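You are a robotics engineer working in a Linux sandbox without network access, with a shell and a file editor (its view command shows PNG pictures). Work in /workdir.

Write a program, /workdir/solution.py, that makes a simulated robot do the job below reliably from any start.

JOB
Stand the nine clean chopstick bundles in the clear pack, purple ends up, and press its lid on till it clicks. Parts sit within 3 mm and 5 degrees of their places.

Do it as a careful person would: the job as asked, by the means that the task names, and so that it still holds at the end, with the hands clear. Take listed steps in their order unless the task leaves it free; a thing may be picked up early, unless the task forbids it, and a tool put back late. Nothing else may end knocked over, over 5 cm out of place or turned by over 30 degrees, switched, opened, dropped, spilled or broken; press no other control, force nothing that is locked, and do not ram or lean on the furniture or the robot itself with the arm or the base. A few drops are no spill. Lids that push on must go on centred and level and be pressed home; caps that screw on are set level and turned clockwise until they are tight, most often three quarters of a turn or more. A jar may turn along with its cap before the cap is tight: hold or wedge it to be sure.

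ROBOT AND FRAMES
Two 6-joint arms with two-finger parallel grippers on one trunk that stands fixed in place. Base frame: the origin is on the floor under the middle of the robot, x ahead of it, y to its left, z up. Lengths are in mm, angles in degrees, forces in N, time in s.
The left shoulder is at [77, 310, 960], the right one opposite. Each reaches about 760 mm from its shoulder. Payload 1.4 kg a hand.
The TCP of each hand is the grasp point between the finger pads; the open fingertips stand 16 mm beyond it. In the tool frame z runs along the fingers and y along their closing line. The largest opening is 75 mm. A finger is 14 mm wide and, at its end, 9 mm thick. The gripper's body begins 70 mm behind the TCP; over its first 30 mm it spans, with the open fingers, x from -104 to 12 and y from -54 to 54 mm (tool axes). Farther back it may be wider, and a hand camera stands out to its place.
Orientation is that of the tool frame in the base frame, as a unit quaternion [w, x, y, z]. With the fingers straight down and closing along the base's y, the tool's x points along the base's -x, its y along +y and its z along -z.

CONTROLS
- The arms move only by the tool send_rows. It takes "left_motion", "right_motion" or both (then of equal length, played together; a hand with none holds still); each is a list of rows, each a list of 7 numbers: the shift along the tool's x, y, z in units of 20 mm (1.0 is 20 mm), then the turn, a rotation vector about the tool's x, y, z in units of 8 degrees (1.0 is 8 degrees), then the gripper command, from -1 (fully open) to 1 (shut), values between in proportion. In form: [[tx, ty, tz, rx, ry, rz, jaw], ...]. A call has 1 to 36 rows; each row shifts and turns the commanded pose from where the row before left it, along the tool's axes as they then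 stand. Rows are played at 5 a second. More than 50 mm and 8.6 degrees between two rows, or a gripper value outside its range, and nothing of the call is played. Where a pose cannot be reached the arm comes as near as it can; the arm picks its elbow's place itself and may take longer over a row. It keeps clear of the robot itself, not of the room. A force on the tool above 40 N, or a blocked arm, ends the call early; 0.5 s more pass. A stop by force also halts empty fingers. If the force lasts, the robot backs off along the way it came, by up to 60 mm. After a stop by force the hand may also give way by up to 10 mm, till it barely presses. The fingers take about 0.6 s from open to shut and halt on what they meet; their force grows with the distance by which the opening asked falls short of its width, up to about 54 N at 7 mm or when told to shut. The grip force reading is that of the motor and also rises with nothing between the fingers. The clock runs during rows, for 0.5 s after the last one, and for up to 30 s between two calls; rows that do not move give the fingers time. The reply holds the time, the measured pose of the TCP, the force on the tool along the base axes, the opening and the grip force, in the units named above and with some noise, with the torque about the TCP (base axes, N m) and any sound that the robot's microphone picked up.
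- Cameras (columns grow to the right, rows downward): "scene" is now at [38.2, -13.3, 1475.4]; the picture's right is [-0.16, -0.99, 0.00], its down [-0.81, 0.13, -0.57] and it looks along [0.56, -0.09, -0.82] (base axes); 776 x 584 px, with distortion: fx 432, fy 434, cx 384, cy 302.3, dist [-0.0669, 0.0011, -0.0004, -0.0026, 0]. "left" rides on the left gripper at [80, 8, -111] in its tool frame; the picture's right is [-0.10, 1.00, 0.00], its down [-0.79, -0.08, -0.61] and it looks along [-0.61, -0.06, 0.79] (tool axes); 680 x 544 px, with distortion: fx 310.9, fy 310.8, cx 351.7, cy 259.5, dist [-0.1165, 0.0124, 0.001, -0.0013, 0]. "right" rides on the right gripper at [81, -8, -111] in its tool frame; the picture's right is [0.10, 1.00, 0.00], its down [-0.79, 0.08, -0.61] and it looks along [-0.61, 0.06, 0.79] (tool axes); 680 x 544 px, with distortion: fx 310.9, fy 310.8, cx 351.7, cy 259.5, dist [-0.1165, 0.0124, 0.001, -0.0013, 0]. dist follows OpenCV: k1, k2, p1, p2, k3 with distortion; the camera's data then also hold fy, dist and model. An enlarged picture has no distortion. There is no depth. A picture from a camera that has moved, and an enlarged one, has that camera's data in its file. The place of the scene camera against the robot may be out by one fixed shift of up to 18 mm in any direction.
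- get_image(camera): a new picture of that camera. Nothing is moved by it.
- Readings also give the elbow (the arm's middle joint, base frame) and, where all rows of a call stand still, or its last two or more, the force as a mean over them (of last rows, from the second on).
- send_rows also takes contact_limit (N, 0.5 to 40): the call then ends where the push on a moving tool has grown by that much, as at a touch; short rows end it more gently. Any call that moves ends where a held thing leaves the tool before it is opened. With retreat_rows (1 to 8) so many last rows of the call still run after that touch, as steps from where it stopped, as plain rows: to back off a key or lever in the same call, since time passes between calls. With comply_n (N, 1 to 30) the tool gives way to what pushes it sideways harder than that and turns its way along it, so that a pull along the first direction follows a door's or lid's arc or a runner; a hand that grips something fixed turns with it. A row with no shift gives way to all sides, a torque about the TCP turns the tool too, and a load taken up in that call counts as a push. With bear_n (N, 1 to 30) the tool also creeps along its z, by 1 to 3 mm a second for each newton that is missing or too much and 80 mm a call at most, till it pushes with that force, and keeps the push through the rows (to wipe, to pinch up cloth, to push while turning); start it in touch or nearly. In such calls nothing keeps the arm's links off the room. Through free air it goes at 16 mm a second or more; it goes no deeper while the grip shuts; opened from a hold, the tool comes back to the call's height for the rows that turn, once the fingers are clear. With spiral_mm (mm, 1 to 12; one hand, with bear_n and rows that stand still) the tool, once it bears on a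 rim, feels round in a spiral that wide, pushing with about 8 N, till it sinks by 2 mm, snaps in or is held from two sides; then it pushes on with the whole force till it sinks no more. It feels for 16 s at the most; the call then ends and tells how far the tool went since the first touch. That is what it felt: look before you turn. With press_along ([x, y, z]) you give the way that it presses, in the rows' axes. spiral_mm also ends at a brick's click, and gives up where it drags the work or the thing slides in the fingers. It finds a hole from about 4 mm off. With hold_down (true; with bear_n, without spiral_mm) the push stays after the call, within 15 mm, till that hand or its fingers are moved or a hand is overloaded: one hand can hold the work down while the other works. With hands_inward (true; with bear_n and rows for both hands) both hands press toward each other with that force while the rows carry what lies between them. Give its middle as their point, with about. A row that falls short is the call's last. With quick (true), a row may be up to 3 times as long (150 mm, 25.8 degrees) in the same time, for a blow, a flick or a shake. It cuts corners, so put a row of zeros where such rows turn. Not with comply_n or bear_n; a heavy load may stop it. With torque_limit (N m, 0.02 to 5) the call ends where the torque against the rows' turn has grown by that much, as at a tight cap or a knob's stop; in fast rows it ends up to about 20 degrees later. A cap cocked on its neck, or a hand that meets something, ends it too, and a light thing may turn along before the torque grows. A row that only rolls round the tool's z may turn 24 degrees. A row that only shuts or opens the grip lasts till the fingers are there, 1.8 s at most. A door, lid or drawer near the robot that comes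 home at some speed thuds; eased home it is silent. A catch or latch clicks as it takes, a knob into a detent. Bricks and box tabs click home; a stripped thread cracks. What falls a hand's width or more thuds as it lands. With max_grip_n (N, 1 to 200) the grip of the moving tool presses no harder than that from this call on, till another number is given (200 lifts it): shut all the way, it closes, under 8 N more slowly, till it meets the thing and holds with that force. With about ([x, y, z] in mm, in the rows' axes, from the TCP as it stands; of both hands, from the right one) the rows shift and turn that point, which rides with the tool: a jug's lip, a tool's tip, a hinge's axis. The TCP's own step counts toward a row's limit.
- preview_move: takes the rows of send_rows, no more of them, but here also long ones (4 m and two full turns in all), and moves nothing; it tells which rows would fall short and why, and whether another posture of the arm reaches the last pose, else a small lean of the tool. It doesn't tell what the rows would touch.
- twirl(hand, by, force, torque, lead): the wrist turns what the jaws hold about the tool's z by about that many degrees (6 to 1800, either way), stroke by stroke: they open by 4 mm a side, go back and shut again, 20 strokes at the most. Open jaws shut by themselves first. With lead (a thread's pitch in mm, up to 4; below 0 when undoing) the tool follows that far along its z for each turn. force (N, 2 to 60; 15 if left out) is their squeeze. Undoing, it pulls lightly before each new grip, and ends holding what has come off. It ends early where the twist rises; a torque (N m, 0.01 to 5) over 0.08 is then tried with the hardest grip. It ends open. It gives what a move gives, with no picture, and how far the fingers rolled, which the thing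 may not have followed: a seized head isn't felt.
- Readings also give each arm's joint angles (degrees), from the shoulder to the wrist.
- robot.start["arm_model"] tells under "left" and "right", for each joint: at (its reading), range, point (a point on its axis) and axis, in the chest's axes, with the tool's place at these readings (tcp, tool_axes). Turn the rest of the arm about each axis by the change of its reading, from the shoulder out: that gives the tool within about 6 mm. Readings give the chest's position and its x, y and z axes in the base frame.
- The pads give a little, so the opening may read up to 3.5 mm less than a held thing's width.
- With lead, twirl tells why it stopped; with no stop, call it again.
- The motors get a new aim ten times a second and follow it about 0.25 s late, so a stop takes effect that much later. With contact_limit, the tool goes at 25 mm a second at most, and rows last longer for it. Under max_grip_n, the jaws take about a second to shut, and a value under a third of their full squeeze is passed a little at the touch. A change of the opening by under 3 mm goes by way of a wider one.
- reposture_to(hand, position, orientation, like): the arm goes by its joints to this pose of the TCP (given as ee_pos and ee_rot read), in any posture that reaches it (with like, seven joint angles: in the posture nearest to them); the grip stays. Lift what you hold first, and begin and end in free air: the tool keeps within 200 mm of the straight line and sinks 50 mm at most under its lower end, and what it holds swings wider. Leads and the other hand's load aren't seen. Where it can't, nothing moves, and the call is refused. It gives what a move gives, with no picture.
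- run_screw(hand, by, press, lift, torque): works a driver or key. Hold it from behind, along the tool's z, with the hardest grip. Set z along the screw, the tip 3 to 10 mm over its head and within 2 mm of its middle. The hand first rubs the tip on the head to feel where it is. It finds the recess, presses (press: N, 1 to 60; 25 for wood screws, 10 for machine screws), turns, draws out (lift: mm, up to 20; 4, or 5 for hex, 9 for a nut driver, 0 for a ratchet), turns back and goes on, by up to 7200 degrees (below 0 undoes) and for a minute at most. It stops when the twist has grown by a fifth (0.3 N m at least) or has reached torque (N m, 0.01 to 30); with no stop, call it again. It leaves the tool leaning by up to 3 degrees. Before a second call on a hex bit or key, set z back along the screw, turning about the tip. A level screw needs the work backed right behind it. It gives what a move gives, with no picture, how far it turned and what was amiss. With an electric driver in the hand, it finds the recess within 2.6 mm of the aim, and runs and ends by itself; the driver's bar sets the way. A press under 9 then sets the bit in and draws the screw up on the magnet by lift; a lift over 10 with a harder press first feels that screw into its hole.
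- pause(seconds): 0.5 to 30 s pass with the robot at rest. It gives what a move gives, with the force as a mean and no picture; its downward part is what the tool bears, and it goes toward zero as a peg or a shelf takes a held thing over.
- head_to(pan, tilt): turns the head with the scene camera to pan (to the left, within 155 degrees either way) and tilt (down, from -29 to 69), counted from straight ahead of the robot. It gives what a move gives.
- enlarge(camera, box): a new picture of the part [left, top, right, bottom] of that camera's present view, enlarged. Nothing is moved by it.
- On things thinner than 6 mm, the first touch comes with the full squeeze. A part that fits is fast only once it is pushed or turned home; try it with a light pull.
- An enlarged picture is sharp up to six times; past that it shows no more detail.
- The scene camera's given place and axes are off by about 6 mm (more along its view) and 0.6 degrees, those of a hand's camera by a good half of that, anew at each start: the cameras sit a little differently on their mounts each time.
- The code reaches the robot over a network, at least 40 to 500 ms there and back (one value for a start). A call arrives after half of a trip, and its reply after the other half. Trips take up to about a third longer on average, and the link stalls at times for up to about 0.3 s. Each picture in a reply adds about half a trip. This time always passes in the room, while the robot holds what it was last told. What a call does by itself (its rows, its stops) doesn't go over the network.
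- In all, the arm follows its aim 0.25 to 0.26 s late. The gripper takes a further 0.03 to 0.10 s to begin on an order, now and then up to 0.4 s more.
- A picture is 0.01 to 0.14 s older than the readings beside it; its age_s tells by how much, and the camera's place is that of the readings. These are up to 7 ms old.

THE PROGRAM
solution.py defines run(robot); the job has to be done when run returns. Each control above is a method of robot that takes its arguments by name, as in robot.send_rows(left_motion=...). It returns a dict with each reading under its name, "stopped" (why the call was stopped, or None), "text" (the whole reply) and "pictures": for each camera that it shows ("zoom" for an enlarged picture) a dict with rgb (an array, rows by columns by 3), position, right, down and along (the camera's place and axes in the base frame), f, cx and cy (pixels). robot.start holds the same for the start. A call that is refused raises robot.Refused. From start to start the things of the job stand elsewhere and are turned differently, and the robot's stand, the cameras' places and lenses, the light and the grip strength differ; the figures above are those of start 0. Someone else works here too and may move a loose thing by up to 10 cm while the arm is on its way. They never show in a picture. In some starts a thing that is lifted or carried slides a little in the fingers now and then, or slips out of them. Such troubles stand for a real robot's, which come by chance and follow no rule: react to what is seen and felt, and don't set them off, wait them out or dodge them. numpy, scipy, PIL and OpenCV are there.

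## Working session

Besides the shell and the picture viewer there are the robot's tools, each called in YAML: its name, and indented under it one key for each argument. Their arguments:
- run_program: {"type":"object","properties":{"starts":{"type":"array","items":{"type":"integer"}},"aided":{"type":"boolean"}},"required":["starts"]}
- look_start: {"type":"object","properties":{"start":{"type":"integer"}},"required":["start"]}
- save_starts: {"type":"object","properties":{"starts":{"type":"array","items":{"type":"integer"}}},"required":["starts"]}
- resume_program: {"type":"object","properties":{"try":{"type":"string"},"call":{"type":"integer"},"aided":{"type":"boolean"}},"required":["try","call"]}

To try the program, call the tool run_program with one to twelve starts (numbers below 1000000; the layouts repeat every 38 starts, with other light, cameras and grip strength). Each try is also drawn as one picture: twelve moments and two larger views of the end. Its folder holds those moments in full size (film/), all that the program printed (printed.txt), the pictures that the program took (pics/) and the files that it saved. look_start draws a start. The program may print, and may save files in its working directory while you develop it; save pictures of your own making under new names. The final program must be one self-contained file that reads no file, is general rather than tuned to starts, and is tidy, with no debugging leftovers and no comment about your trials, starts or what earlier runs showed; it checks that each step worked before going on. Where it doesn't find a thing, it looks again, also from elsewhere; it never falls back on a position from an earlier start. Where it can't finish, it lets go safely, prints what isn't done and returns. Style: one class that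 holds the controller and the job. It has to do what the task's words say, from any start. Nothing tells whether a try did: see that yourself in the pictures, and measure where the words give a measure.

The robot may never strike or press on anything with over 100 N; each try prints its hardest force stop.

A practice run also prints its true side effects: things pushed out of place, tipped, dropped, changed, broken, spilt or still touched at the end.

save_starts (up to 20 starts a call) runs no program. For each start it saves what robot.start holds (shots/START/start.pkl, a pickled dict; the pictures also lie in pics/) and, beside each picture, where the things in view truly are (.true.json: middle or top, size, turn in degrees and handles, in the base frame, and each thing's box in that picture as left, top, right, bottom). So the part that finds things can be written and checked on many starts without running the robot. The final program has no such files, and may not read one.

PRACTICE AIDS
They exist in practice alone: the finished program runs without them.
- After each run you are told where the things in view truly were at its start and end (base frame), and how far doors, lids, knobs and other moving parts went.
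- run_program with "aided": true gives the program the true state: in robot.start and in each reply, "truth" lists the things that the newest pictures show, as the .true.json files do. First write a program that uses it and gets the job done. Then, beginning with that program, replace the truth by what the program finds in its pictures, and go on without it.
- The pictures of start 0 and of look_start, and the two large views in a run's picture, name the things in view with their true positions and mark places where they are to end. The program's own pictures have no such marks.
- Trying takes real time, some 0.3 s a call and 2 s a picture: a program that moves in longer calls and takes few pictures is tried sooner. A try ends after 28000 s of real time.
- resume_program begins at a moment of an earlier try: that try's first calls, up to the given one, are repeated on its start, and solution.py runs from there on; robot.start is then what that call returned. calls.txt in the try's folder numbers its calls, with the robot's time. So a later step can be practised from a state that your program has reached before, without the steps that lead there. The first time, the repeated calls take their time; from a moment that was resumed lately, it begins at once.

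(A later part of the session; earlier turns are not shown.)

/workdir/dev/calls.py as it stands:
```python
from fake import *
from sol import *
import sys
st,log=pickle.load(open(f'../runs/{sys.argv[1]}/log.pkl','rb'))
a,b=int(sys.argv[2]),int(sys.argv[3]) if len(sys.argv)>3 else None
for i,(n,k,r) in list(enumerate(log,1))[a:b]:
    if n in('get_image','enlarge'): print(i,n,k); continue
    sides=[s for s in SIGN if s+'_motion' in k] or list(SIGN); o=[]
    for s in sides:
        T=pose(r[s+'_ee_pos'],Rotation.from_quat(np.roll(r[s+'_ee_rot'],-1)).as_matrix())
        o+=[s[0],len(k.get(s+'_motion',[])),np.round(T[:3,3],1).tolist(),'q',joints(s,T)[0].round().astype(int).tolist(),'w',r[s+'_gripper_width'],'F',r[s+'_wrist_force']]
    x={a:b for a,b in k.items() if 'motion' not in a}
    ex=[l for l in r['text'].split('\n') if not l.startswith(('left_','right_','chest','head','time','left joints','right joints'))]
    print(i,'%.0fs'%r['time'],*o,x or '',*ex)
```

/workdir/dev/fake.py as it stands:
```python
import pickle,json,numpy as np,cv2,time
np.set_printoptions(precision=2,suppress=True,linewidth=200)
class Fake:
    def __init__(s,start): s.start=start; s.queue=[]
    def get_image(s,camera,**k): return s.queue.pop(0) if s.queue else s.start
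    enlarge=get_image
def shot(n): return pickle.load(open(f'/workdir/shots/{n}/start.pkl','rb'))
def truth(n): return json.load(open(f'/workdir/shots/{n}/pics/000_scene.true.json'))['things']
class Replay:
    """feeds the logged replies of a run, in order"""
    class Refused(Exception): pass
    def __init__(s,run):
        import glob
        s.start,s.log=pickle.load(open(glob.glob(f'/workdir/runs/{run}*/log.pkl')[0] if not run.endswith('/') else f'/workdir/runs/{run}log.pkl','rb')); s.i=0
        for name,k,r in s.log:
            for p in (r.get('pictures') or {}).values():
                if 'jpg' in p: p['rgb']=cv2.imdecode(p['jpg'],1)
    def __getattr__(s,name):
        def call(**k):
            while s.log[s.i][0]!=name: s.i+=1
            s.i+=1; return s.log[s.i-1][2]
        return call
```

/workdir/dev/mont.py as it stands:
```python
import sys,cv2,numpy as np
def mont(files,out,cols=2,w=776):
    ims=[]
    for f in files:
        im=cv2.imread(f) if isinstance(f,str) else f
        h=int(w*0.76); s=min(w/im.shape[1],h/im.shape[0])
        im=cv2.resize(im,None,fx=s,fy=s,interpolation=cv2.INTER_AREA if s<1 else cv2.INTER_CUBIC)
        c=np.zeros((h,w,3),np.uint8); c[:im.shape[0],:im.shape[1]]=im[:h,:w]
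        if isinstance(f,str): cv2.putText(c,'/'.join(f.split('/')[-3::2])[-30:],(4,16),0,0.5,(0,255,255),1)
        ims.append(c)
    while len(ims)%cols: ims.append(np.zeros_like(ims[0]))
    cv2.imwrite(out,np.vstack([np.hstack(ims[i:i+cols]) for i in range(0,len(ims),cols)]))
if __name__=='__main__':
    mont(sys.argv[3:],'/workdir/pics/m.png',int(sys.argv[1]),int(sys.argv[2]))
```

```bash
cd /workdir/dev; head -22 ../runs/030_start131/notes.txt | grep -v "\['\(left\|right\)'\] ck" | cut -c1-170; for s in 136 149 150; do echo == $s; grep -h -B2 -A0 "Setback" ../runs/030_start$s/notes.txt | grep -v "^--" | cut -c1-150; grep -E "^[0-9]+     " ../runs/030_start$s/notes.txt | grep -v spoilt | cut -c1-100; done; python3 mont.py 3 600 ../runs/030_start149/o_{082,460}.jpg ../runs/030_start150/o_{032,302}.jpg ../runs/030_start136/o_{280,586}.jpg
```

```text
5 measure ['scene'] pack gr8 moved [ 1.6 -1.2 -0.  -0.   0.   0.4]
8 measure ['scene', 'scene', 'scene'] ck:9|0:999|1:999|2:999|3:999|4:195|5:999|6:999|7:999|8:999|9:999
29 measure ['scene', 'left', 'left', 'left', 'left', 'right', 'right', 'right', 'right'] lid co9 fa7 ne9 ta5 moved [ 0.4  1.5 -0.   0.  -0.1  1.2]
29     lid lid [185.6   6.3  -0.1] z [  0.  -0. 100.]
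29     bundle 4 spoilt [  48.2 -170.9   12.4] z [-100.    0.    0.]
29 surveyed 9 + 0
44 measure ['right', 'scene'] bundle 1 ba9 cu9 to9 moved [-0.8 -0.2 -0.8  0.8 -0.6  0.4]
53 measure ['left', 'scene'] bundle 1 ba8 bo8 cu8 to9 moved [ -2.2   4.8 -11.3  -1.1  -0.3   0.1]
61 measure ['left', 'scene'] bundle 1 ba9 bo9 cu3 fo9 moved [-2.8 -2.2 -4.2 -0.6  1.6  0.2]
93 measure ['left', 'scene'] bundle 0 ba6 cu8 moved [-0.3 -0.  -2.9  1.9  0.2 -0.6]
104 measure ['left', 'scene'] bundle 0 ba7 bo9 cu6 fo9 moved [-1.5 -2.3 -1.7 -1.1  0.8 -0.1]
== 136
234 measure ['left'] ck:|1:99|3:|7:999|8:|9:|id:798
243 measure ['right', 'scene'] bundle 1 ba8 bo9 cu7 moved [-2.5 -1.4 -2.9  0.9 -0.9  0.2]
250 >>> Setback: the bundle slipped out of the fingers.
277 surveyed 5 + 4
280 measure ['right'] ck:|3:|7:1|8:|9:|id:|0:422
280 >>> Setback: the bundle is not where it was.
307 surveyed 5 + 4
311 measure ['right'] ck:|3:|7:5|8:|9:|id:|0:422
311 >>> Setback: the bundle is not where it was.
583 measure ['left'] lid fa9 ne9 ta5 moved [-1.6  2.8 -0.1 -0.1 -0.  -0.5]
586 measure ['left'] lid ta0 moved [ 0.   0.3  0.  -0.  -0.   0. ]
586 >>> Setback: the lid is not where it was.
29     lid lid [249.   -0.5  -0.5] z [ -0.  -0. 100.]
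277     lid lid [249.   -0.3  -0.8] z [ -0.   0. 100.]
277     bundle 0 bundle [-30.7 253.1  25.6] z [-24.  96.  15.]
307     lid lid [249.1  -0.4  -0.9] z [ -0.   0. 100.]
307     bundle 0 bundle [-30.5 252.8  26. ] z [-24.  96.  14.]
338     lid lid [249.1  -0.5  -0.9] z [ -0.   0. 100.]
338     bundle 0 bundle [-29.9 253.4  25.2] z [-24.  96.  14.]
612     lid lid [169.  105.4  -0.7] z [ -0.  -0. 100.]
== 149
62 measure ['left', 'scene'] bundle 2 ba8 bo9 cu6 fo9 to9 moved [ -2.4 -13.8   1.3  -3.5   1.2   0.1]
82 measure ['right'] ck:9|0:|1:99|3:|4:|5:699|6:000|7:99|8:|id:688
82 >>> Setback: the bundle is not where it was.
457 measure ['left'] lid fa8 ne9 ta4 moved [ 0.9 -0.2 -0.   0.  -0.  -0.2]
460 measure ['left'] lid ta3 moved [-0.1 -0.9 -1.1  0.   0.  -0.4]
460 >>> Setback: the lid is not where it was.
29     lid lid [221.4  13.2   0.2] z [  0.  -0. 100.]
110     lid lid [221.5  13.    0. ] z [  0.  -0. 100.]
110     bundle 2 bundle [102.6 -89.9  14.7] z [100.  -4.   0.]
486     lid lid [221.9  12.7  -0.1] z [ -0.   0. 100.]
== 150
29 surveyed 9 + 0
32 measure ['right'] ck:8|0:01|1:|2:|3:99|4:99|5:|6:7|8:|9:|id:997
32 >>> Setback: the bundle is not where it was.
302 measure ['left', 'scene'] bundle 2 ba0 cu1 to1 moved [-4.1 -0.7 -1.4  0.4 -2.2  0. ]
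302 measure ['left', 'scene'] bundle 2 ba0 cu1 to1 moved [-34.7  -3.8  -8.4   2.4 -18.   -0. ]
302 >>> Setback: the bundle is not seen in the hand.
29     lid lid [231.8   1.   -0.4] z [ -0.   0. 100.]
60     lid lid [231.2   0.5  -0.4] z [ -0.   0. 100.]
60     bundle 0 bundle [-15.1 123.4  11.5] z [-99. -12.   0.]
336     lid lid [231.3   0.3  -0.4] z [ -0.   0. 100.]
336     bundle 0 bundle [-106.6  121.9   11.9] z [100.   3.   1.]
```

View /workdir/pics/m.png

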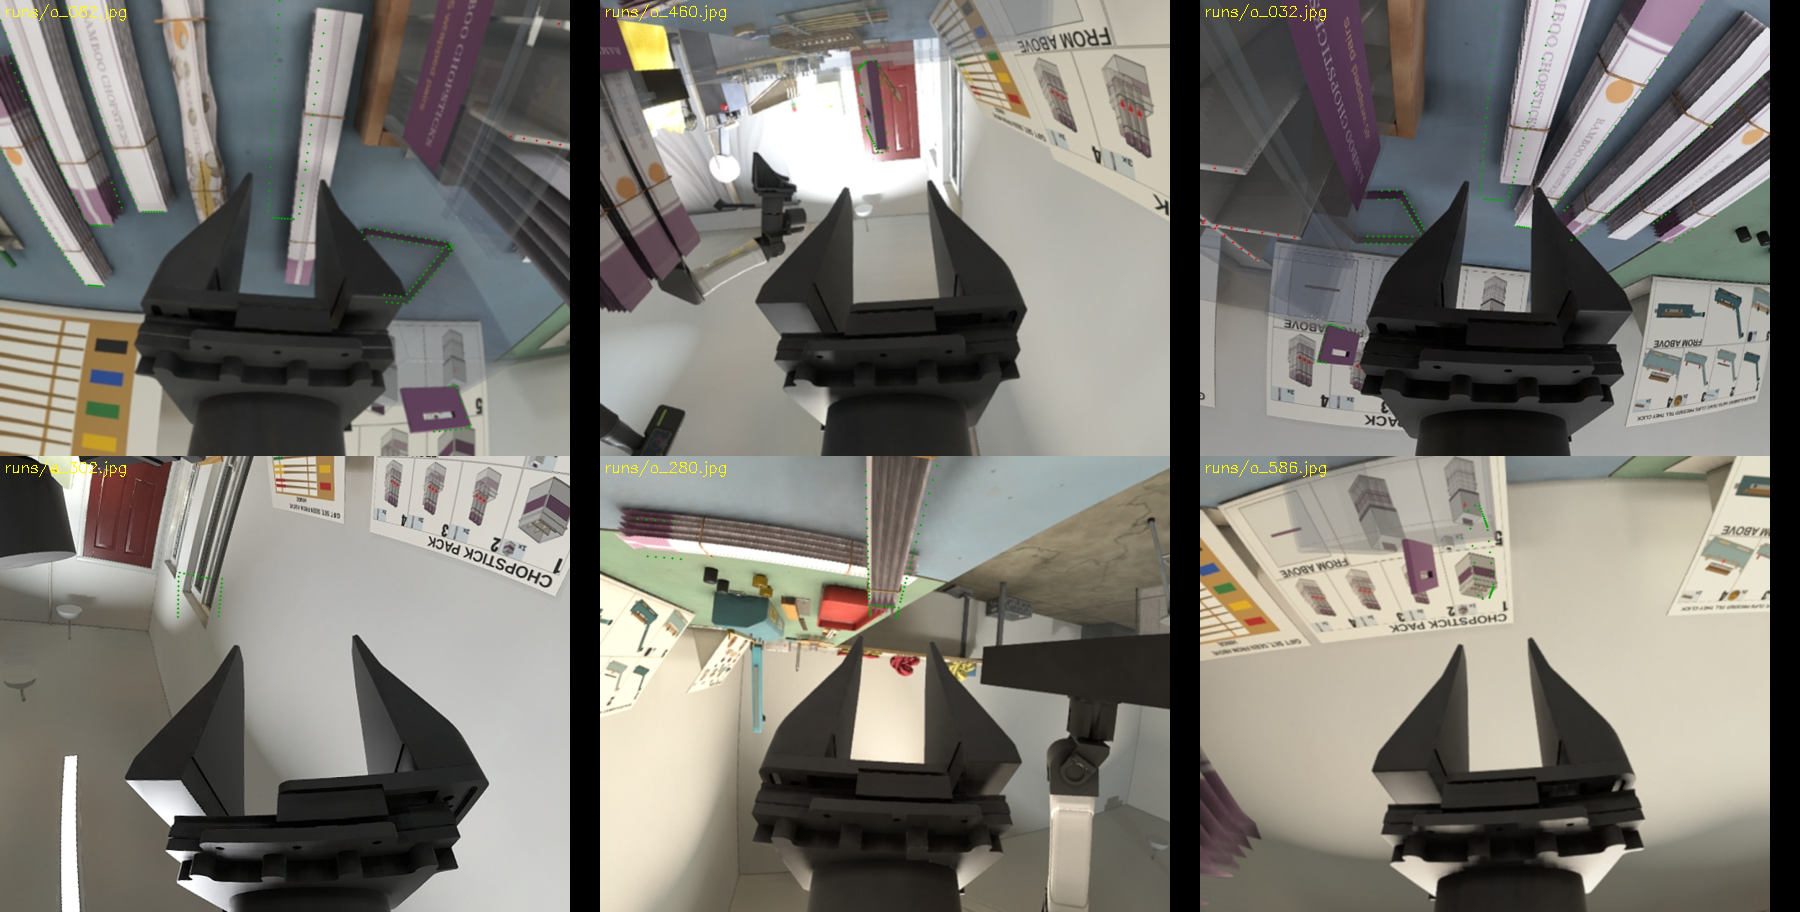

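```bash
cd /workdir/dev; python3 calls.py 030_start150 290 314 | cut -c1-140; python3 mont.py 3 600 ../runs/030_start150/o_{292,300,313}.jpg 2>/dev/null || ls ../runs/030_start150/o_{29,30,31}*
```

```text
291 get_image {'camera': 'right'}
292 938s r 5 [567.6, 2.2, 1114.7] q [18, 37, 94, -66, 64, -66] w 59.8 F [-1.3, 0.2, 0.0] 
293 940s r 1 [572.1, 2.5, 1112.7] q [18, 37, 94, -63, 64, -68] w 59.8 F [2.1, 0.4, -0.5] 
294 941s r 1 [570.7, 1.8, 1118.5] q [18, 36, 94, -63, 64, -68] w 59.8 F [0.2, 0.3, -0.6] 
295 944s r 3 [570.6, 1.3, 1121.5] q [18, 36, 94, -64, 63, -68] w 25.0 F [0.5, -0.5, 0.9] 
296 946s l 3 [473.4, 14.0, 1126.1] q [-15, 25, 84, 0, -67, -65] w 54.8 F [0.3, -0.7, 0.9] 
297 948s l 3 [467.6, 65.8, 1135.3] q [-9, 22, 85, 8, -73, -58] w 54.8 F [2.3, 0.3, 0.8] 
298 954s l 21 [245.7, 485.6, 1030.3] q [45, -10, 102, 68, -3, 12] w 54.8 F [0.0, -0.1, -1.4] 
299 962s r 24 [444.4, 53.2, 971.4] q [45, 16, 110, -11, -12, 10] w 24.9 F [0.9, 0.1, -0.1]  heard: thud
300 enlarge {'camera': 'scene', 'box': [190, 54, 359, 181]}
301 969s l 19 [491.7, 137.6, 1156.5] q [-2, 6, 93, 7, -57, -10] w 59.8 F [0.3, 0.6, -0.5] 
302 get_image {'camera': 'left'}
303 976s l 0 [492.0, 138.2, 1157.0] q [-2, 6, 93, 7, -57, -10] w 59.8 F [0.3, 0.2, 0.6] r 0 [443.6, 53.3, 971.3] q [46, 16, 111, -11, -12, 1
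304 978s l 3 [492.0, 138.1, 1157.0] q [-2, 6, 93, 8, -57, -9] w 59.8 F [-0.4, 0.2, 0.0] 
305 983s l 20 [247.9, 487.2, 1032.3] q [45, -10, 102, 67, -3, 12] w 59.8 F [0.4, -0.7, 0.2] 
306 985s l 0 [247.9, 487.2, 1032.4] q [45, -10, 102, 67, -3, 12] w 59.8 F [0.0, -0.5, -0.5] r 0 [442.9, 53.0, 970.0] q [46, 16, 111, -11, -1
307 995s r 18 [354.4, 23.3, 839.1] q [44, 51, 63, 67, 0, 44] w 24.9 F [-0.6, -0.9, -0.6] 
308 997s r 5 [355.6, 25.1, 805.7] q [44, 54, 66, 62, 0, 44] w 24.9 F [-2.4, -0.8, -0.1] 
309 1000s r 5 [354.7, 24.6, 788.7] q [44, 55, 67, 59, 1, 44] w 24.9 F [-1.1, -0.4, 0.2] 
310 1002s r 3 [354.8, 24.9, 787.9] q [43, 55, 67, 59, 1, 44] w 42.8 F [-0.9, 0.1, 0.5] 
311 1005s r 8 [351.1, 19.0, 843.5] q [43, 52, 61, 70, 1, 44] w 42.8 F [0.0, 0.9, -0.2] 
312 1007s r 3 [351.2, 19.2, 843.5] q [43, 52, 61, 70, 1, 44] w 42.8 F [-0.1, 0.1, 0.4] 
313 1009s r 5 [355.1, 20.7, 914.5] q [43, 52, 46, 86, 1, 44] w 42.8 F [-0.3, -2.4, -0.2] 
314 1018s r 28 [246.6, -477.0, 1027.0] q [-42, -9, 102, 69, 0, -6] w 42.8 F [0.3, 0.3, -0.5] 
../runs/030_start150/o_291.jpg
../runs/030_start150/o_300.jpg
../runs/030_start150/o_302.jpg
../runs/030_start150/o_316.jpg
../runs/030_start150/o_319.jpg
```

```bash
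cd /workdir; ls; wc -l src/*; cat dev/mk.sh; cat src/a_head.py src/b_edges.py
```

```text
__pycache__
dev
pics
runs
shots
solution.py
src
start0
  274 src/a_head.py
  159 src/b_edges.py
  237 src/c_core.py
  132 src/d_move.py
  204 src/e_survey.py
  212 src/f_pick.py
   94 src/g_fill.py
  203 src/h_lid.py
   66 src/i_work.py
 1581 total
#!/bin/bash
# usage: mk.sh [exp]  -> builds dev/sol.py and solution.py
cd /workdir; cat src/[a-z]_*.py > dev/sol.py
if [ -n "$1" ]; then cat dev/sol.py dev/dbg.py dev/$1.py > solution.py; else cp dev/sol.py solution.py; fi
python3 -m py_compile solution.py
"""Stands nine chopstick bundles in their pack, purple ends up, and presses the lid on.

Lengths are in mm and angles in degrees. A pose is a 4 x 4 matrix in the base frame.
A bundle's z points to its purple end and its x runs across the flat sleeves.
The pack and the lid have their origin on the table, z up, and the lid's x along its tab.
"""
import itertools
from contextlib import suppress
from functools import lru_cache, partial

import cv2
import numpy as np
from scipy import ndimage
from scipy.interpolate import BPoly
from scipy.spatial.transform import Rotation

SIGN = {'left': 1.0, 'right': -1.0}
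OTHER = {'left': 'right', 'right': 'left'}
TABLE = 740.0
PITCH = 31.0            # from cell to cell
DIVIDER_TOP = 129.0     # heights above the table
PACK_RIM = 148.0
PACK_FLOOR = 12.0
LID_SEAT = 126.0
LID_HEIGHT = 132.5      # without its tab
TAB = np.array([28.0, 2.0, 16.2])       # half sizes
CARDS = 320.0           # how far behind the pack the instruction cards stand
FRONT = 135.0           # how far before it the table ends
HALF_LENGTH = 120.0     # of a bundle
EMPTY = 1.3             # shut fingers that read less than this hold nothing
PATIENCE = 12           # setbacks in a row before the job is given up
SAG = np.array([0.05, 0.08, 0.23, 0.85])        # how far the joints yield unread, for each N m
DROOP = np.array([0, 0, -2, 0, -1, 0])          # of an arm as a whole, against its readings
LEVERS = np.array([[4, 0, -0.75, 0, 0, 0], [0, -1.5, 0, 0, 0, 0], [0, -0.5, 0, 0, 0, 0]])
PLAY = [0.4] * 3 + [0.1] * 3                    # what no model of the arm foretells
JOINT_RANGE = [-95, -80, 38, -82, -82, -112], [95, 110, 168, 82, 82, 112]
LOOKOUTS = [((30, 150, 30), (-15, -30), (65, 55, 45)),      # targets by the pack, with headings and dips
            ((20, 290, 10), (0, 15, -15), (70, 60, 50)),
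            ((30, 120, 60), (-70, -55), (50, 40)),
            ((130, 0, 110), (-40, -30, -50), (45, 35, 55))]
X, Y, Z = np.eye(3)
inv = np.linalg.inv
norm = np.linalg.norm


def turn(vector):
    """The matrix of a rotation vector, or of each of many."""
    if np.ndim(vector) == 1:
        return cv2.Rodrigues(np.radians(np.asarray(vector, float)))[0]
    return Rotation.from_rotvec(vector, degrees=True).as_matrix()


def pose(place=(0, 0, 0), axes=np.eye(3)):
    T = np.zeros(max(np.shape(place)[:-1], np.shape(axes)[:-2]) + (4, 4))
    T[..., :3, :3], T[..., :3, 3], T[..., 3, 3] = axes, place, 1
    return T


def nudge(step):
    """The pose for three shifts and a rotation vector."""
    step = np.asarray(step)
    return pose(step[..., :3], turn(step[..., 3:]))


def gap(A, B):
    """The step that leads from pose A to pose B, along A's axes."""
    D = inv(A) @ B
    return np.concatenate([D[..., :3, 3], Rotation.from_matrix(D[..., :3, :3]).as_rotvec(degrees=True)], -1)


def carry(T, points):
    return (np.insert(np.asarray(points, float), 3, 1, -1) @ np.swapaxes(T, -1, -2))[..., :3]


def unit(vectors):
    return vectors / (norm(vectors, axis=-1, keepdims=True) + 1e-12)


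def pointing(heading, dip, roll=0):
    """Tool axes for fingers that point along a heading and dip below the level."""
    return turn(Z * heading) @ turn(Y * (90 + dip)) @ turn(Z * roll)


def box(T, x, y, z):
    """A solid, as its middle's pose and its half sizes, from three spans along T's axes."""
    spans = np.array([x, y, z], float)
    return T @ pose(spans.mean(1)), np.abs(np.diff(spans)[:, 0]) / 2


def grid(*spans):
    """Points about 2 mm apart, from a span or a single value for each axis."""
    steps = [np.linspace(np.min(span), np.max(span), int(np.ptp(span) / 2) + 1) for span in spans]
    return np.stack(np.meshgrid(*steps), -1).reshape(-1, 3)


def links(side, q):
    """The tool's pose, and the four points from shoulder to wrist, at these joint angles."""
    swing, shoulder, elbow, pitch, yaw, roll = np.transpose(q)[..., None]
    axes, place, points = turn(Z * swing), np.array([60, 300 * SIGN[side], 960]), []
    for bend, link in zip((0, shoulder, elbow - 90, pitch), ([20, 0, 0], [0, 0, 264], [245, 0, 60], [74, 0, 0])):
        axes = axes @ turn(Y * bend)
        place = place + axes @ link
        points.append(place)
    axes = axes @ turn(Z * yaw) @ turn(Y * 90) @ turn(Z * roll)
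    return pose(place + axes @ [44, 0, 166.3], axes), np.stack(points, -2)


def joints(side, T):
    """The joint angles for a tool pose, and how far they keep from their limits."""
    upper, fore = 264, np.hypot(245, 60)
    x, y, z = (carry(T, [-44, 0, -166.3]) - [60, 300 * SIGN[side], 960]).T
    swing = np.degrees(np.arctan2(y, x))
    ahead, aside, above = np.moveaxis(turn(Z * -swing[..., None]) @ T[..., :3, :3], (-2, -1), (0, 1))
    dip = np.arctan2(-above[2], ahead[2])
    out, up = np.hypot(x, y) - 20 - 74 * np.cos(dip), z + 74 * np.sin(dip)
    span = np.hypot(out, up)
    bend = np.arccos(np.clip((span ** 2 - upper ** 2 - fore ** 2) / (2 * upper * fore), -1, 1))
    shoulder = np.degrees(np.arctan2(out, up) - np.arctan2(fore * np.sin(bend), upper + fore * np.cos(bend)))
    elbow = np.degrees(bend + np.arctan2(60, 245))
    pitch = np.degrees(dip) + 90 - shoulder - elbow
    yaw = np.degrees(np.arcsin(np.clip(aside[2], -1, 1)))
    below = -ahead * np.sin(dip) - above * np.cos(dip)
    roll = np.degrees(np.arctan2(-below[1], below[0]))
    margin = np.min([118 - shoulder, shoulder + 88, 175 - elbow, upper + fore - span - 4,
                     88 - abs(pitch), 88 - abs(yaw), 118 - abs(roll), 100 - abs(swing)], 0)
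    return np.transpose([swing, shoulder, elbow, pitch, yaw, roll]), margin


def curve(stations, shares):
    """Points of a smooth curve from the first station to the last, bent toward those between."""
    return BPoly(np.array(stations)[:, None], [0, 1])(shares)


def sweep(side, stations):
    """Tool poses, one row apart, while the joints ease along a curve of angles."""
    shares = np.linspace(0, 1, 25)
    angles = curve(stations, shares)
    poses = links(side, angles)[0]
    steps = gap(poses[:-1], poses[1:])
    paces = [norm(steps[:, :3], axis=1) / 40, norm(steps[:, 3:], axis=1) / 7, np.abs(np.diff(angles.T)).max(0) / 6]
    rows = np.cumsum([0, *np.max(paces, 0) + 1e-6])
    marks = np.cumsum(np.convolve(np.ones(int(rows[-1]) + 1), np.ones(4)))
    return list(links(side, curve(stations, np.interp(marks / marks[-1] * rows[-1], rows, shares)))[0])


def weight_torques(side, q):
    """Roughly what the arm's weight asks of its second to fifth joint, in N m."""
    T, P = links(side, q)
    across = turn(Z * q[0]) @ Y
    axes = [across, across, across, np.cross(unit(P[3] - P[2]), across)]
    places = np.array([(P[0] + P[1]) / 2, (P[1] + P[2]) / 2, P[3], P[3] + T[:3, :3] @ [6, 0, 58]])
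    weights = np.array([1.2, 1.0, 0.4, 0.95])[:, None] * -9.8e-3 * Z
    return np.array([np.cross(places[j:] - P[j], weights[j:]).sum(0) @ axes[j] for j in range(4)])


def hand_solids(T, opening):
    half = opening / 2
    solids = [box(T, (-104, 12), (-max(half + 17, 44), max(half + 17, 44)), (-100, -70)),
              box(T, (-82, -6), (-38, 38), (-200, -100)), box(T, (10, 96), (-22, 22), (-135, -97))]
    for way in (1, -1):
        for back, thick, span in ((10, 10, (-4, 16)), (32, 13, (-30, -4)), (70, 16, (-70, -30))):
            solids.append(box(T, (-back, 7), (way * half, way * (half + thick)), span))
    return solids


def bones(side, T):
    """Points down the middle of an arm from its elbow to its fingers, which keep within 50 mm of them."""
    points = links(side, joints(side, T)[0])[1]
    forearm = np.moveaxis(np.linspace(points[..., 1, :], points[..., 2, :], 7), 0, -2)
    hand = [[-44, 0, -166], [-75, 0, -90], [-15, 0, -90], [65, 0, -111], [-15, 0, -25]]
    return np.concatenate([forearm, points[..., 2:, :].mean(-2, keepdims=True), carry(T, hand)], -2)


def arm_solids(side, T):
    q = joints(side, T)[0]
    P, across, solids = links(side, q)[1], turn(Z * q[0]) @ Y, []
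    for a, b, r in zip(P, P[1:], (45, 42, 34)):
        along = unit(b - a)
        solids.append(box(pose(a, np.c_[along, across, np.cross(along, across)]),
                          (-r, norm(b - a) + r), (-r, r), (-r, r)))
    return solids


def thing_solids(kind, T):
    if kind == 'pack':
        return [box(T, (-52, 52), (-52, 52), (0, PACK_RIM)), box(T, (-63, 63), (-63, 63), (0, 42))]
    if kind == 'lid':
        return [box(T, (-52, 52), (-52, 52), (0, LID_HEIGHT)), box(T, (-28, 28), (-2, 2), (LID_HEIGHT, 165))]
    return [box(T, (-12, 12), (-13, 13), (-HALF_LENGTH, HALF_LENGTH))]


def cloud(solids):
    """Points that fill the solids."""
    points = []
    for T, half in solids:
        steps = [np.linspace(-h, h, 2 + int(h / 14)) for h in half]
        points.append(carry(T, np.stack(np.meshgrid(*steps), -1).reshape(-1, 3)))
    return np.vstack(points)


def clearance(points, solids):
    """How far each point is from the nearest solid; below zero inside one."""
    frames, halves = (np.array(part, np.float32) for part in zip(*solids))
    local = inv(frames)[:, :3] @ np.float32(np.insert(np.reshape(points, (-1, 3)), 3, 1, 1).T)
    beyond = np.abs(local) - halves[..., None]
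    distances = np.sqrt(np.square(np.maximum(beyond, 0)).sum(1)) + np.minimum(beyond.max(1), 0)
    return distances.min(0).reshape(np.shape(points)[:-1])


def hidden(points, eye, solids):
    """Which points lie behind a solid, as seen from the eye."""
    frames, halves = map(np.array, zip(*solids))
    start = (eye - frames[:, None, :3, 3]) @ frames[:, :3, :3]
    ray = (points - eye) @ frames[:, :3, :3] + 1e-9
    a, b = (-halves[:, None] - start) / ray, (halves[:, None] - start) / ray
    enter, leave = np.minimum(a, b).max(2), np.maximum(a, b).min(2)
    return ((enter < leave) & (enter > 0) & (enter < 0.985)).any(0)


def camera_pose(shot):
    u, _, v = np.linalg.svd(np.c_[shot['right'], shot['down'], shot['along']])
    return pose(shot['position'], u @ v)


def project(view, eye, points):
    """The pixels of points in a view whose camera has the pose eye."""
    x, y, z = np.moveaxis((points - eye[:3, 3]) @ eye[:3, :3], -1, 0)
    x, y = x / np.maximum(z, 1), y / np.maximum(z, 1)
    k1, k2, p1, p2 = view['dist'][:4]
    r = np.minimum(x * x + y * y, 4)
    gain = 1 + k1 * r + k2 * r * r
    bent = [x * gain + 2 * p1 * x * y + p2 * (r + 2 * x * x), y * gain + p1 * (r + 2 * y * y) + 2 * p2 * x * y]
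    return np.stack(bent, -1) * view['focal'] + view['centre']


def sample(image, pixels):
    """A one-channel image at these pixels; NaN outside it."""
    flat = np.float32(pixels).reshape(-1, 2)
    padded = np.pad(flat, ((0, 1024 - len(flat) % 1024), (0, 0))).reshape(-1, 1024, 2)
    values = cv2.remap(image, padded, None, cv2.INTER_LINEAR, borderValue=np.nan)
    return values.ravel()[:len(flat)].reshape(pixels.shape[:-1])


def layers(rgb):
    """How bright, dark, purple, red, yellow, warm and wooden each pixel is."""
    red, green, blue = np.moveaxis(np.log(cv2.GaussianBlur(np.float32(rgb), (0, 0), 0.7) + 12), 2, 0)
    purple = np.minimum((red + blue) / 2 - green, 2 * (blue - green) + 0.15)
    return {'bright': np.float32(rgb[..., 0]) / max(np.percentile(rgb[..., 0], 99), 100).astype(np.float32),
            'dark': np.float32(np.median(green) - green),
            'purple': np.clip(np.minimum(purple, 2 * (red - green) + 0.1) * 3, -0.1, 1),
            'red': red - green,
            'yellow': green - blue,
            'warm': np.clip((red - blue) * 2.5, -0.6, 0.5),
            'wood': np.clip(np.minimum(red - green, green - blue) * 4 - 0.3, 0, 1)}


def strokes(start, end, outward, count):
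    """Points along a straight edge, each followed by the edge's direction and its outward normal."""
    points = np.linspace(start, end, count)
    return np.c_[points, np.tile(np.r_[unit(np.subtract(end, start)), outward], (count, 1))]


def find_edges(profiles, offsets, pixel, is_line):
    """Where each profile falls from bright to dark, or has a thin line, and whether it clearly does."""
    step = offsets[1] - offsets[0]
    blur = max(0.8, 0.8 * pixel / step)
    strength = -2.5 * blur ** (1 + is_line) * ndimage.gaussian_filter1d(
        profiles, blur, axis=1, order=1 + is_line, mode='nearest')
    best = np.clip((strength * np.exp(-0.4 * (offsets / offsets[-1]) ** 2)).argmax(1), 1, len(offsets) - 2)
    before, peak, after = (strength[np.arange(len(best)), best + i] for i in (-1, 0, 1))
    shift = np.clip(0.5 * (before - after) / np.minimum(before - 2 * peak + after, -1e-9), -1, 1)
    return offsets[best] + shift * step, (peak > 0.04) & (best > 1) & (best < len(offsets) - 2)


def pack_outlines(eye, thing):
    """Like the other outlines: for each part, the layer in which its edges show from this eye, and these edges."""
    lines = [strokes(a * 44 + b * offset + Z * DIVIDER_TOP, -a * 44 + b * offset + Z * DIVIDER_TOP, b, 18)
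             for a, b in ((X, Y), (Y, X)) for offset in (-PITCH / 2, PITCH / 2)]
    return {'grid': ('bright', lines)}


def lid_outlines(eye, thing):
    middle, tab, near, far, corners = Z * (LID_HEIGHT + TAB[2]), [], [], [], []
    for a, b in itertools.combinations([X, -X, Y, -Y, Z, -Z], 2):
        if a @ b == 0 and (a @ (eye - middle - a * TAB) > 0) != (b @ (eye - middle - b * TAB) > 0):
            edge, along = middle + (a + b) * TAB, np.cross(a, b) * (TAB - 1.5)
            tab.append(strokes(edge - along, edge + along, a + b, int(norm(along) / 2.5) + 1))
    for out, along in ((X, Y), (-X, Y), (Y, X), (-Y, X)):
        facing = out @ eye > 52
        for height, way in ((0.3, -1), (11.5, 1)):
            if abs(out @ unit(eye - out * 52)) > 0.25:
                (near if facing else far).append(
                    strokes(out * 52 + along * 46 + Z * height, out * 52 - along * 46 + Z * height, Z * way, 12))
        if facing and abs(along @ eye) < out @ eye:
            corners += [strokes(out * 52 + way * 52 + Z * 2, out * 52 + way * 52 + Z * 10, way, 5)
                        for way in (along, -along) if way @ eye < 52]
    return {'tab': ('purple', tab), 'corners': ('dark', corners), 'near rim': ('dark', near),
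            'far rim': ('warm', [] if thing['hand'] else far)}


def bundle_outlines(eye, thing):
    corners = np.array([[x, y, 0] for x, y in itertools.product((-1, 1), (-1, 1))])
    corners = np.vstack([corners * [10, 13.1, 0], corners * [12.3, 8, 0]])
    bearing = np.cross(unit(corners - eye * [1, 1, 0]), unit(-eye * [1, 1, 0]))[:, 2]
    rims = corners[[bearing.argmin(), bearing.argmax()]]
    face, facing = 10 * np.sign(eye[0]), abs(eye[0]) > 0.8 * abs(eye[1])

    def silhouette(first, last, count):
        return [strokes(rim + Z * first, rim + Z * last, unit(rim - rims.mean(0)), count) for rim in rims]

    def end(way, face):
        return [strokes([face, -9, 120.3 * way], [face, 9, 120.3 * way], Z * way, 8)] * int(facing)

    flank = 12.5 * np.sign(eye[1])
    cuff = [strokes([12.3 * np.sign(eye[0]), -9, 80], [12.3 * np.sign(eye[0]), 9, 80], -Z, 8) if facing
            else strokes([-10, flank, 80], [10, flank, 80], -Z, 8)]
    if thing['hand']:
        return {'band': ('purple', silhouette(84, 112, 10)), 'cuff': ('purple', cuff),
                'top': ('purple', end(1, face if eye[2] < HALF_LENGTH else -face)),
                'body': ('warm', silhouette(-112, -10, 24) * int(eye[2] > 300)),
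                'foot': ('warm', end(-1, face) * int(eye[2] > 300))}
    if thing.get('stray'):
        return {'band': ('purple', silhouette(86, 114, 5)), 'cuff': ('purple', cuff),
                'sides': ('warm', silhouette(-114, 72, 28))}
    sides = [strokes([face, 13.1 * way, -114], [face, 13.1 * way, 72], Y * way, 28) for way in (1, -1)
             if facing and eye[1] * way - 13 < 0.03 * abs(eye[0])]
    return {'band': ('purple', silhouette(86, 114, 5)), 'sides': ('bright', sides),
            'ends': ('bright', end(1, face) + end(-1, face))}


OUTLINES = {'pack': pack_outlines, 'lid': lid_outlines, 'bundle': bundle_outlines}


def bundle_pattern(strip):
    """A bright bar with dark flanks and ends."""
    body = [strip('bright', 22, (a, 0), (a + 100, 0), 18) for a in (-110, 10)]
    flanks = [strip('bright', 22, (-105, 19 * s), (105, 19 * s), 6) for s in (1, -1)]
    ends = [strip('bright', 22, (126 * s, 0), (134 * s, 0), 12) for s in (1, -1)]
    return np.mean(body, 0) - 0.7 * np.max(flanks, 0) - 0.3 * np.mean(ends, 0)


def pack_pattern(strip):
    """Four thin bright dividers, crossed, behind a wooden bar."""
    lines = []
    for a, b in (np.eye(2), np.eye(2)[::-1]):
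        for offset in (-PITCH / 2, PITCH / 2):
            on, *beside = (strip('bright', DIVIDER_TOP, a * 42 + b * (offset + d), -a * 42 + b * (offset + d), 2)
                           for d in (0, -5, 5))
            lines.append(on - np.max(beside, 0))
    return np.min(lines, 0) + np.mean(lines, 0) + 0.2 * strip('wood', 30, (-58, -55), (-58, 55), 10)


def rings(radius, *heights):
    return np.array([turn(Z * angle) @ [radius, 0, height] for height in heights for angle in range(0, 360, 60)])


def square(height):
    return np.array([turn(Z * angle) @ [52, y, height] for angle in range(0, 360, 90) for y in range(-45, 46, 15)])


def plate(xs, heights):
    return np.array([[x, 0, LID_HEIGHT + height] for x in xs for height in heights])


# Points of a thing, with how much it speaks for the thing if they look purple or show the bare table.
MARKS = {'bundle': [('purple', 1, rings(9, 85, 100, 115)), ('purple', -0.5, rings(7, 55, 72)),
                    ('purple', -0.25, rings(7, 132)), ('table', -2, rings(9, *range(-115, 116, 23))),
                    ('table', 0.7, rings(21, *range(-100, 101, 40))), ('table', 0.2, rings(6, -134, 134))],
         'lid': [('purple', 0.35, plate((-24, -16, 16, 24), (3, 11, 20, 29))),
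                 ('table', -0.35, plate((-24, -16, 16, 24), (3, 11, 20, 29))),
                 ('purple', -0.35, np.vstack([plate((-38, 38), (4, 16, 28)), plate((-20, 0, 20), (-11, 43))])),
                 ('purple', 1, square(6)), ('purple', -0.5, square(22)), ('purple', -0.5, square(-10)),
                 ('table', -0.3, square(6)), ('table', 0.15, square(22)), ('table', 0.15, square(-10))]}


def purple_part(kind, T):
    """The solid that holds a thing's purple label, tab or end."""
    if kind == 'pack':
        return box(T, (-54, 54), (-54, 54), (40, 120))
    if kind == 'lid':
        return box(T, (-30, 30), (-5, 5), (129, 168))
    return box(T, (-15, 15), (-15, 15), (76, 124))


def attitudes(kind):
    """The ways in which a thing may have come to rest."""
    dips, step, rolls = (range(-90, 61, 6), 6, [0]) if kind == 'bundle' else (
        (-90, -78, -66, -15, 0, 15), 10, range(0, 180, 10))
    return [pointing(heading, dip, roll) for dip in dips for roll in rolls
            for heading in np.arange(0, 360, step / max(np.cos(np.radians(dip)), 0.01))]


def evidence(views, layer, points):
    """A layer's mean over the views in which the points show; less if these are few."""
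    values = np.array([sample(view[layer], project(view, view['eye'], points)) for view in views])
    return np.nansum(values, 0) / (1 + np.isfinite(values).sum(0, dtype=np.float32))


def streaks(image):
    """The direction of the lines at each pixel, as the cosine and sine of its double; less where they are faint."""
    down, across = np.gradient(image)
    cosine, sine, strength = (cv2.GaussianBlur(product, (0, 0), 1.5) for product in (
        down ** 2 - across ** 2, -2 * down * across, down ** 2 + across ** 2))
    return {'cosine': cosine / (strength + 3e-4), 'sine': sine / (strength + 3e-4)}


def grain(views, poses):
    """How well the lines in the views run along bundles at these poses."""
    points, values = carry(poses, rings(11, *range(-110, 111, 20))), []
    for view in views:
        pixels = project(view, view['eye'], points)
        x, y = np.moveaxis(unit(project(view, view['eye'], points + poses[:, None, :3, 2]) - pixels), -1, 0)
        values.append(sample(view['cosine'], pixels) * (x * x - y * y) + sample(view['sine'], pixels) * 2 * x * y)
    return np.mean(np.nansum(values, 0) / (1 + np.isfinite(values).sum(0)), 1)


def blank(views, solid, **values):
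    """Paints over what a known solid accounts for in these layers."""
    for view, layer in itertools.product(views, values):
        outline = cv2.convexHull(np.int32(project(view, view['eye'], cloud([solid]))))
        cv2.fillConvexPoly(view[layer], outline, values[layer])


def tab_grip(heading, dip):
    """The pose, in the lid's frame, of a tool that holds the tab."""
    return pose(Z * (LID_HEIGHT + 18.5), pointing(heading, dip))


def lying(place, heading):
    """The pose of a bundle that lies flat on the table, its purple end along the heading."""
    return pose([*place[:2], TABLE + 12.5], turn(Z * heading) @ np.c_[Z, -Y, X])
```

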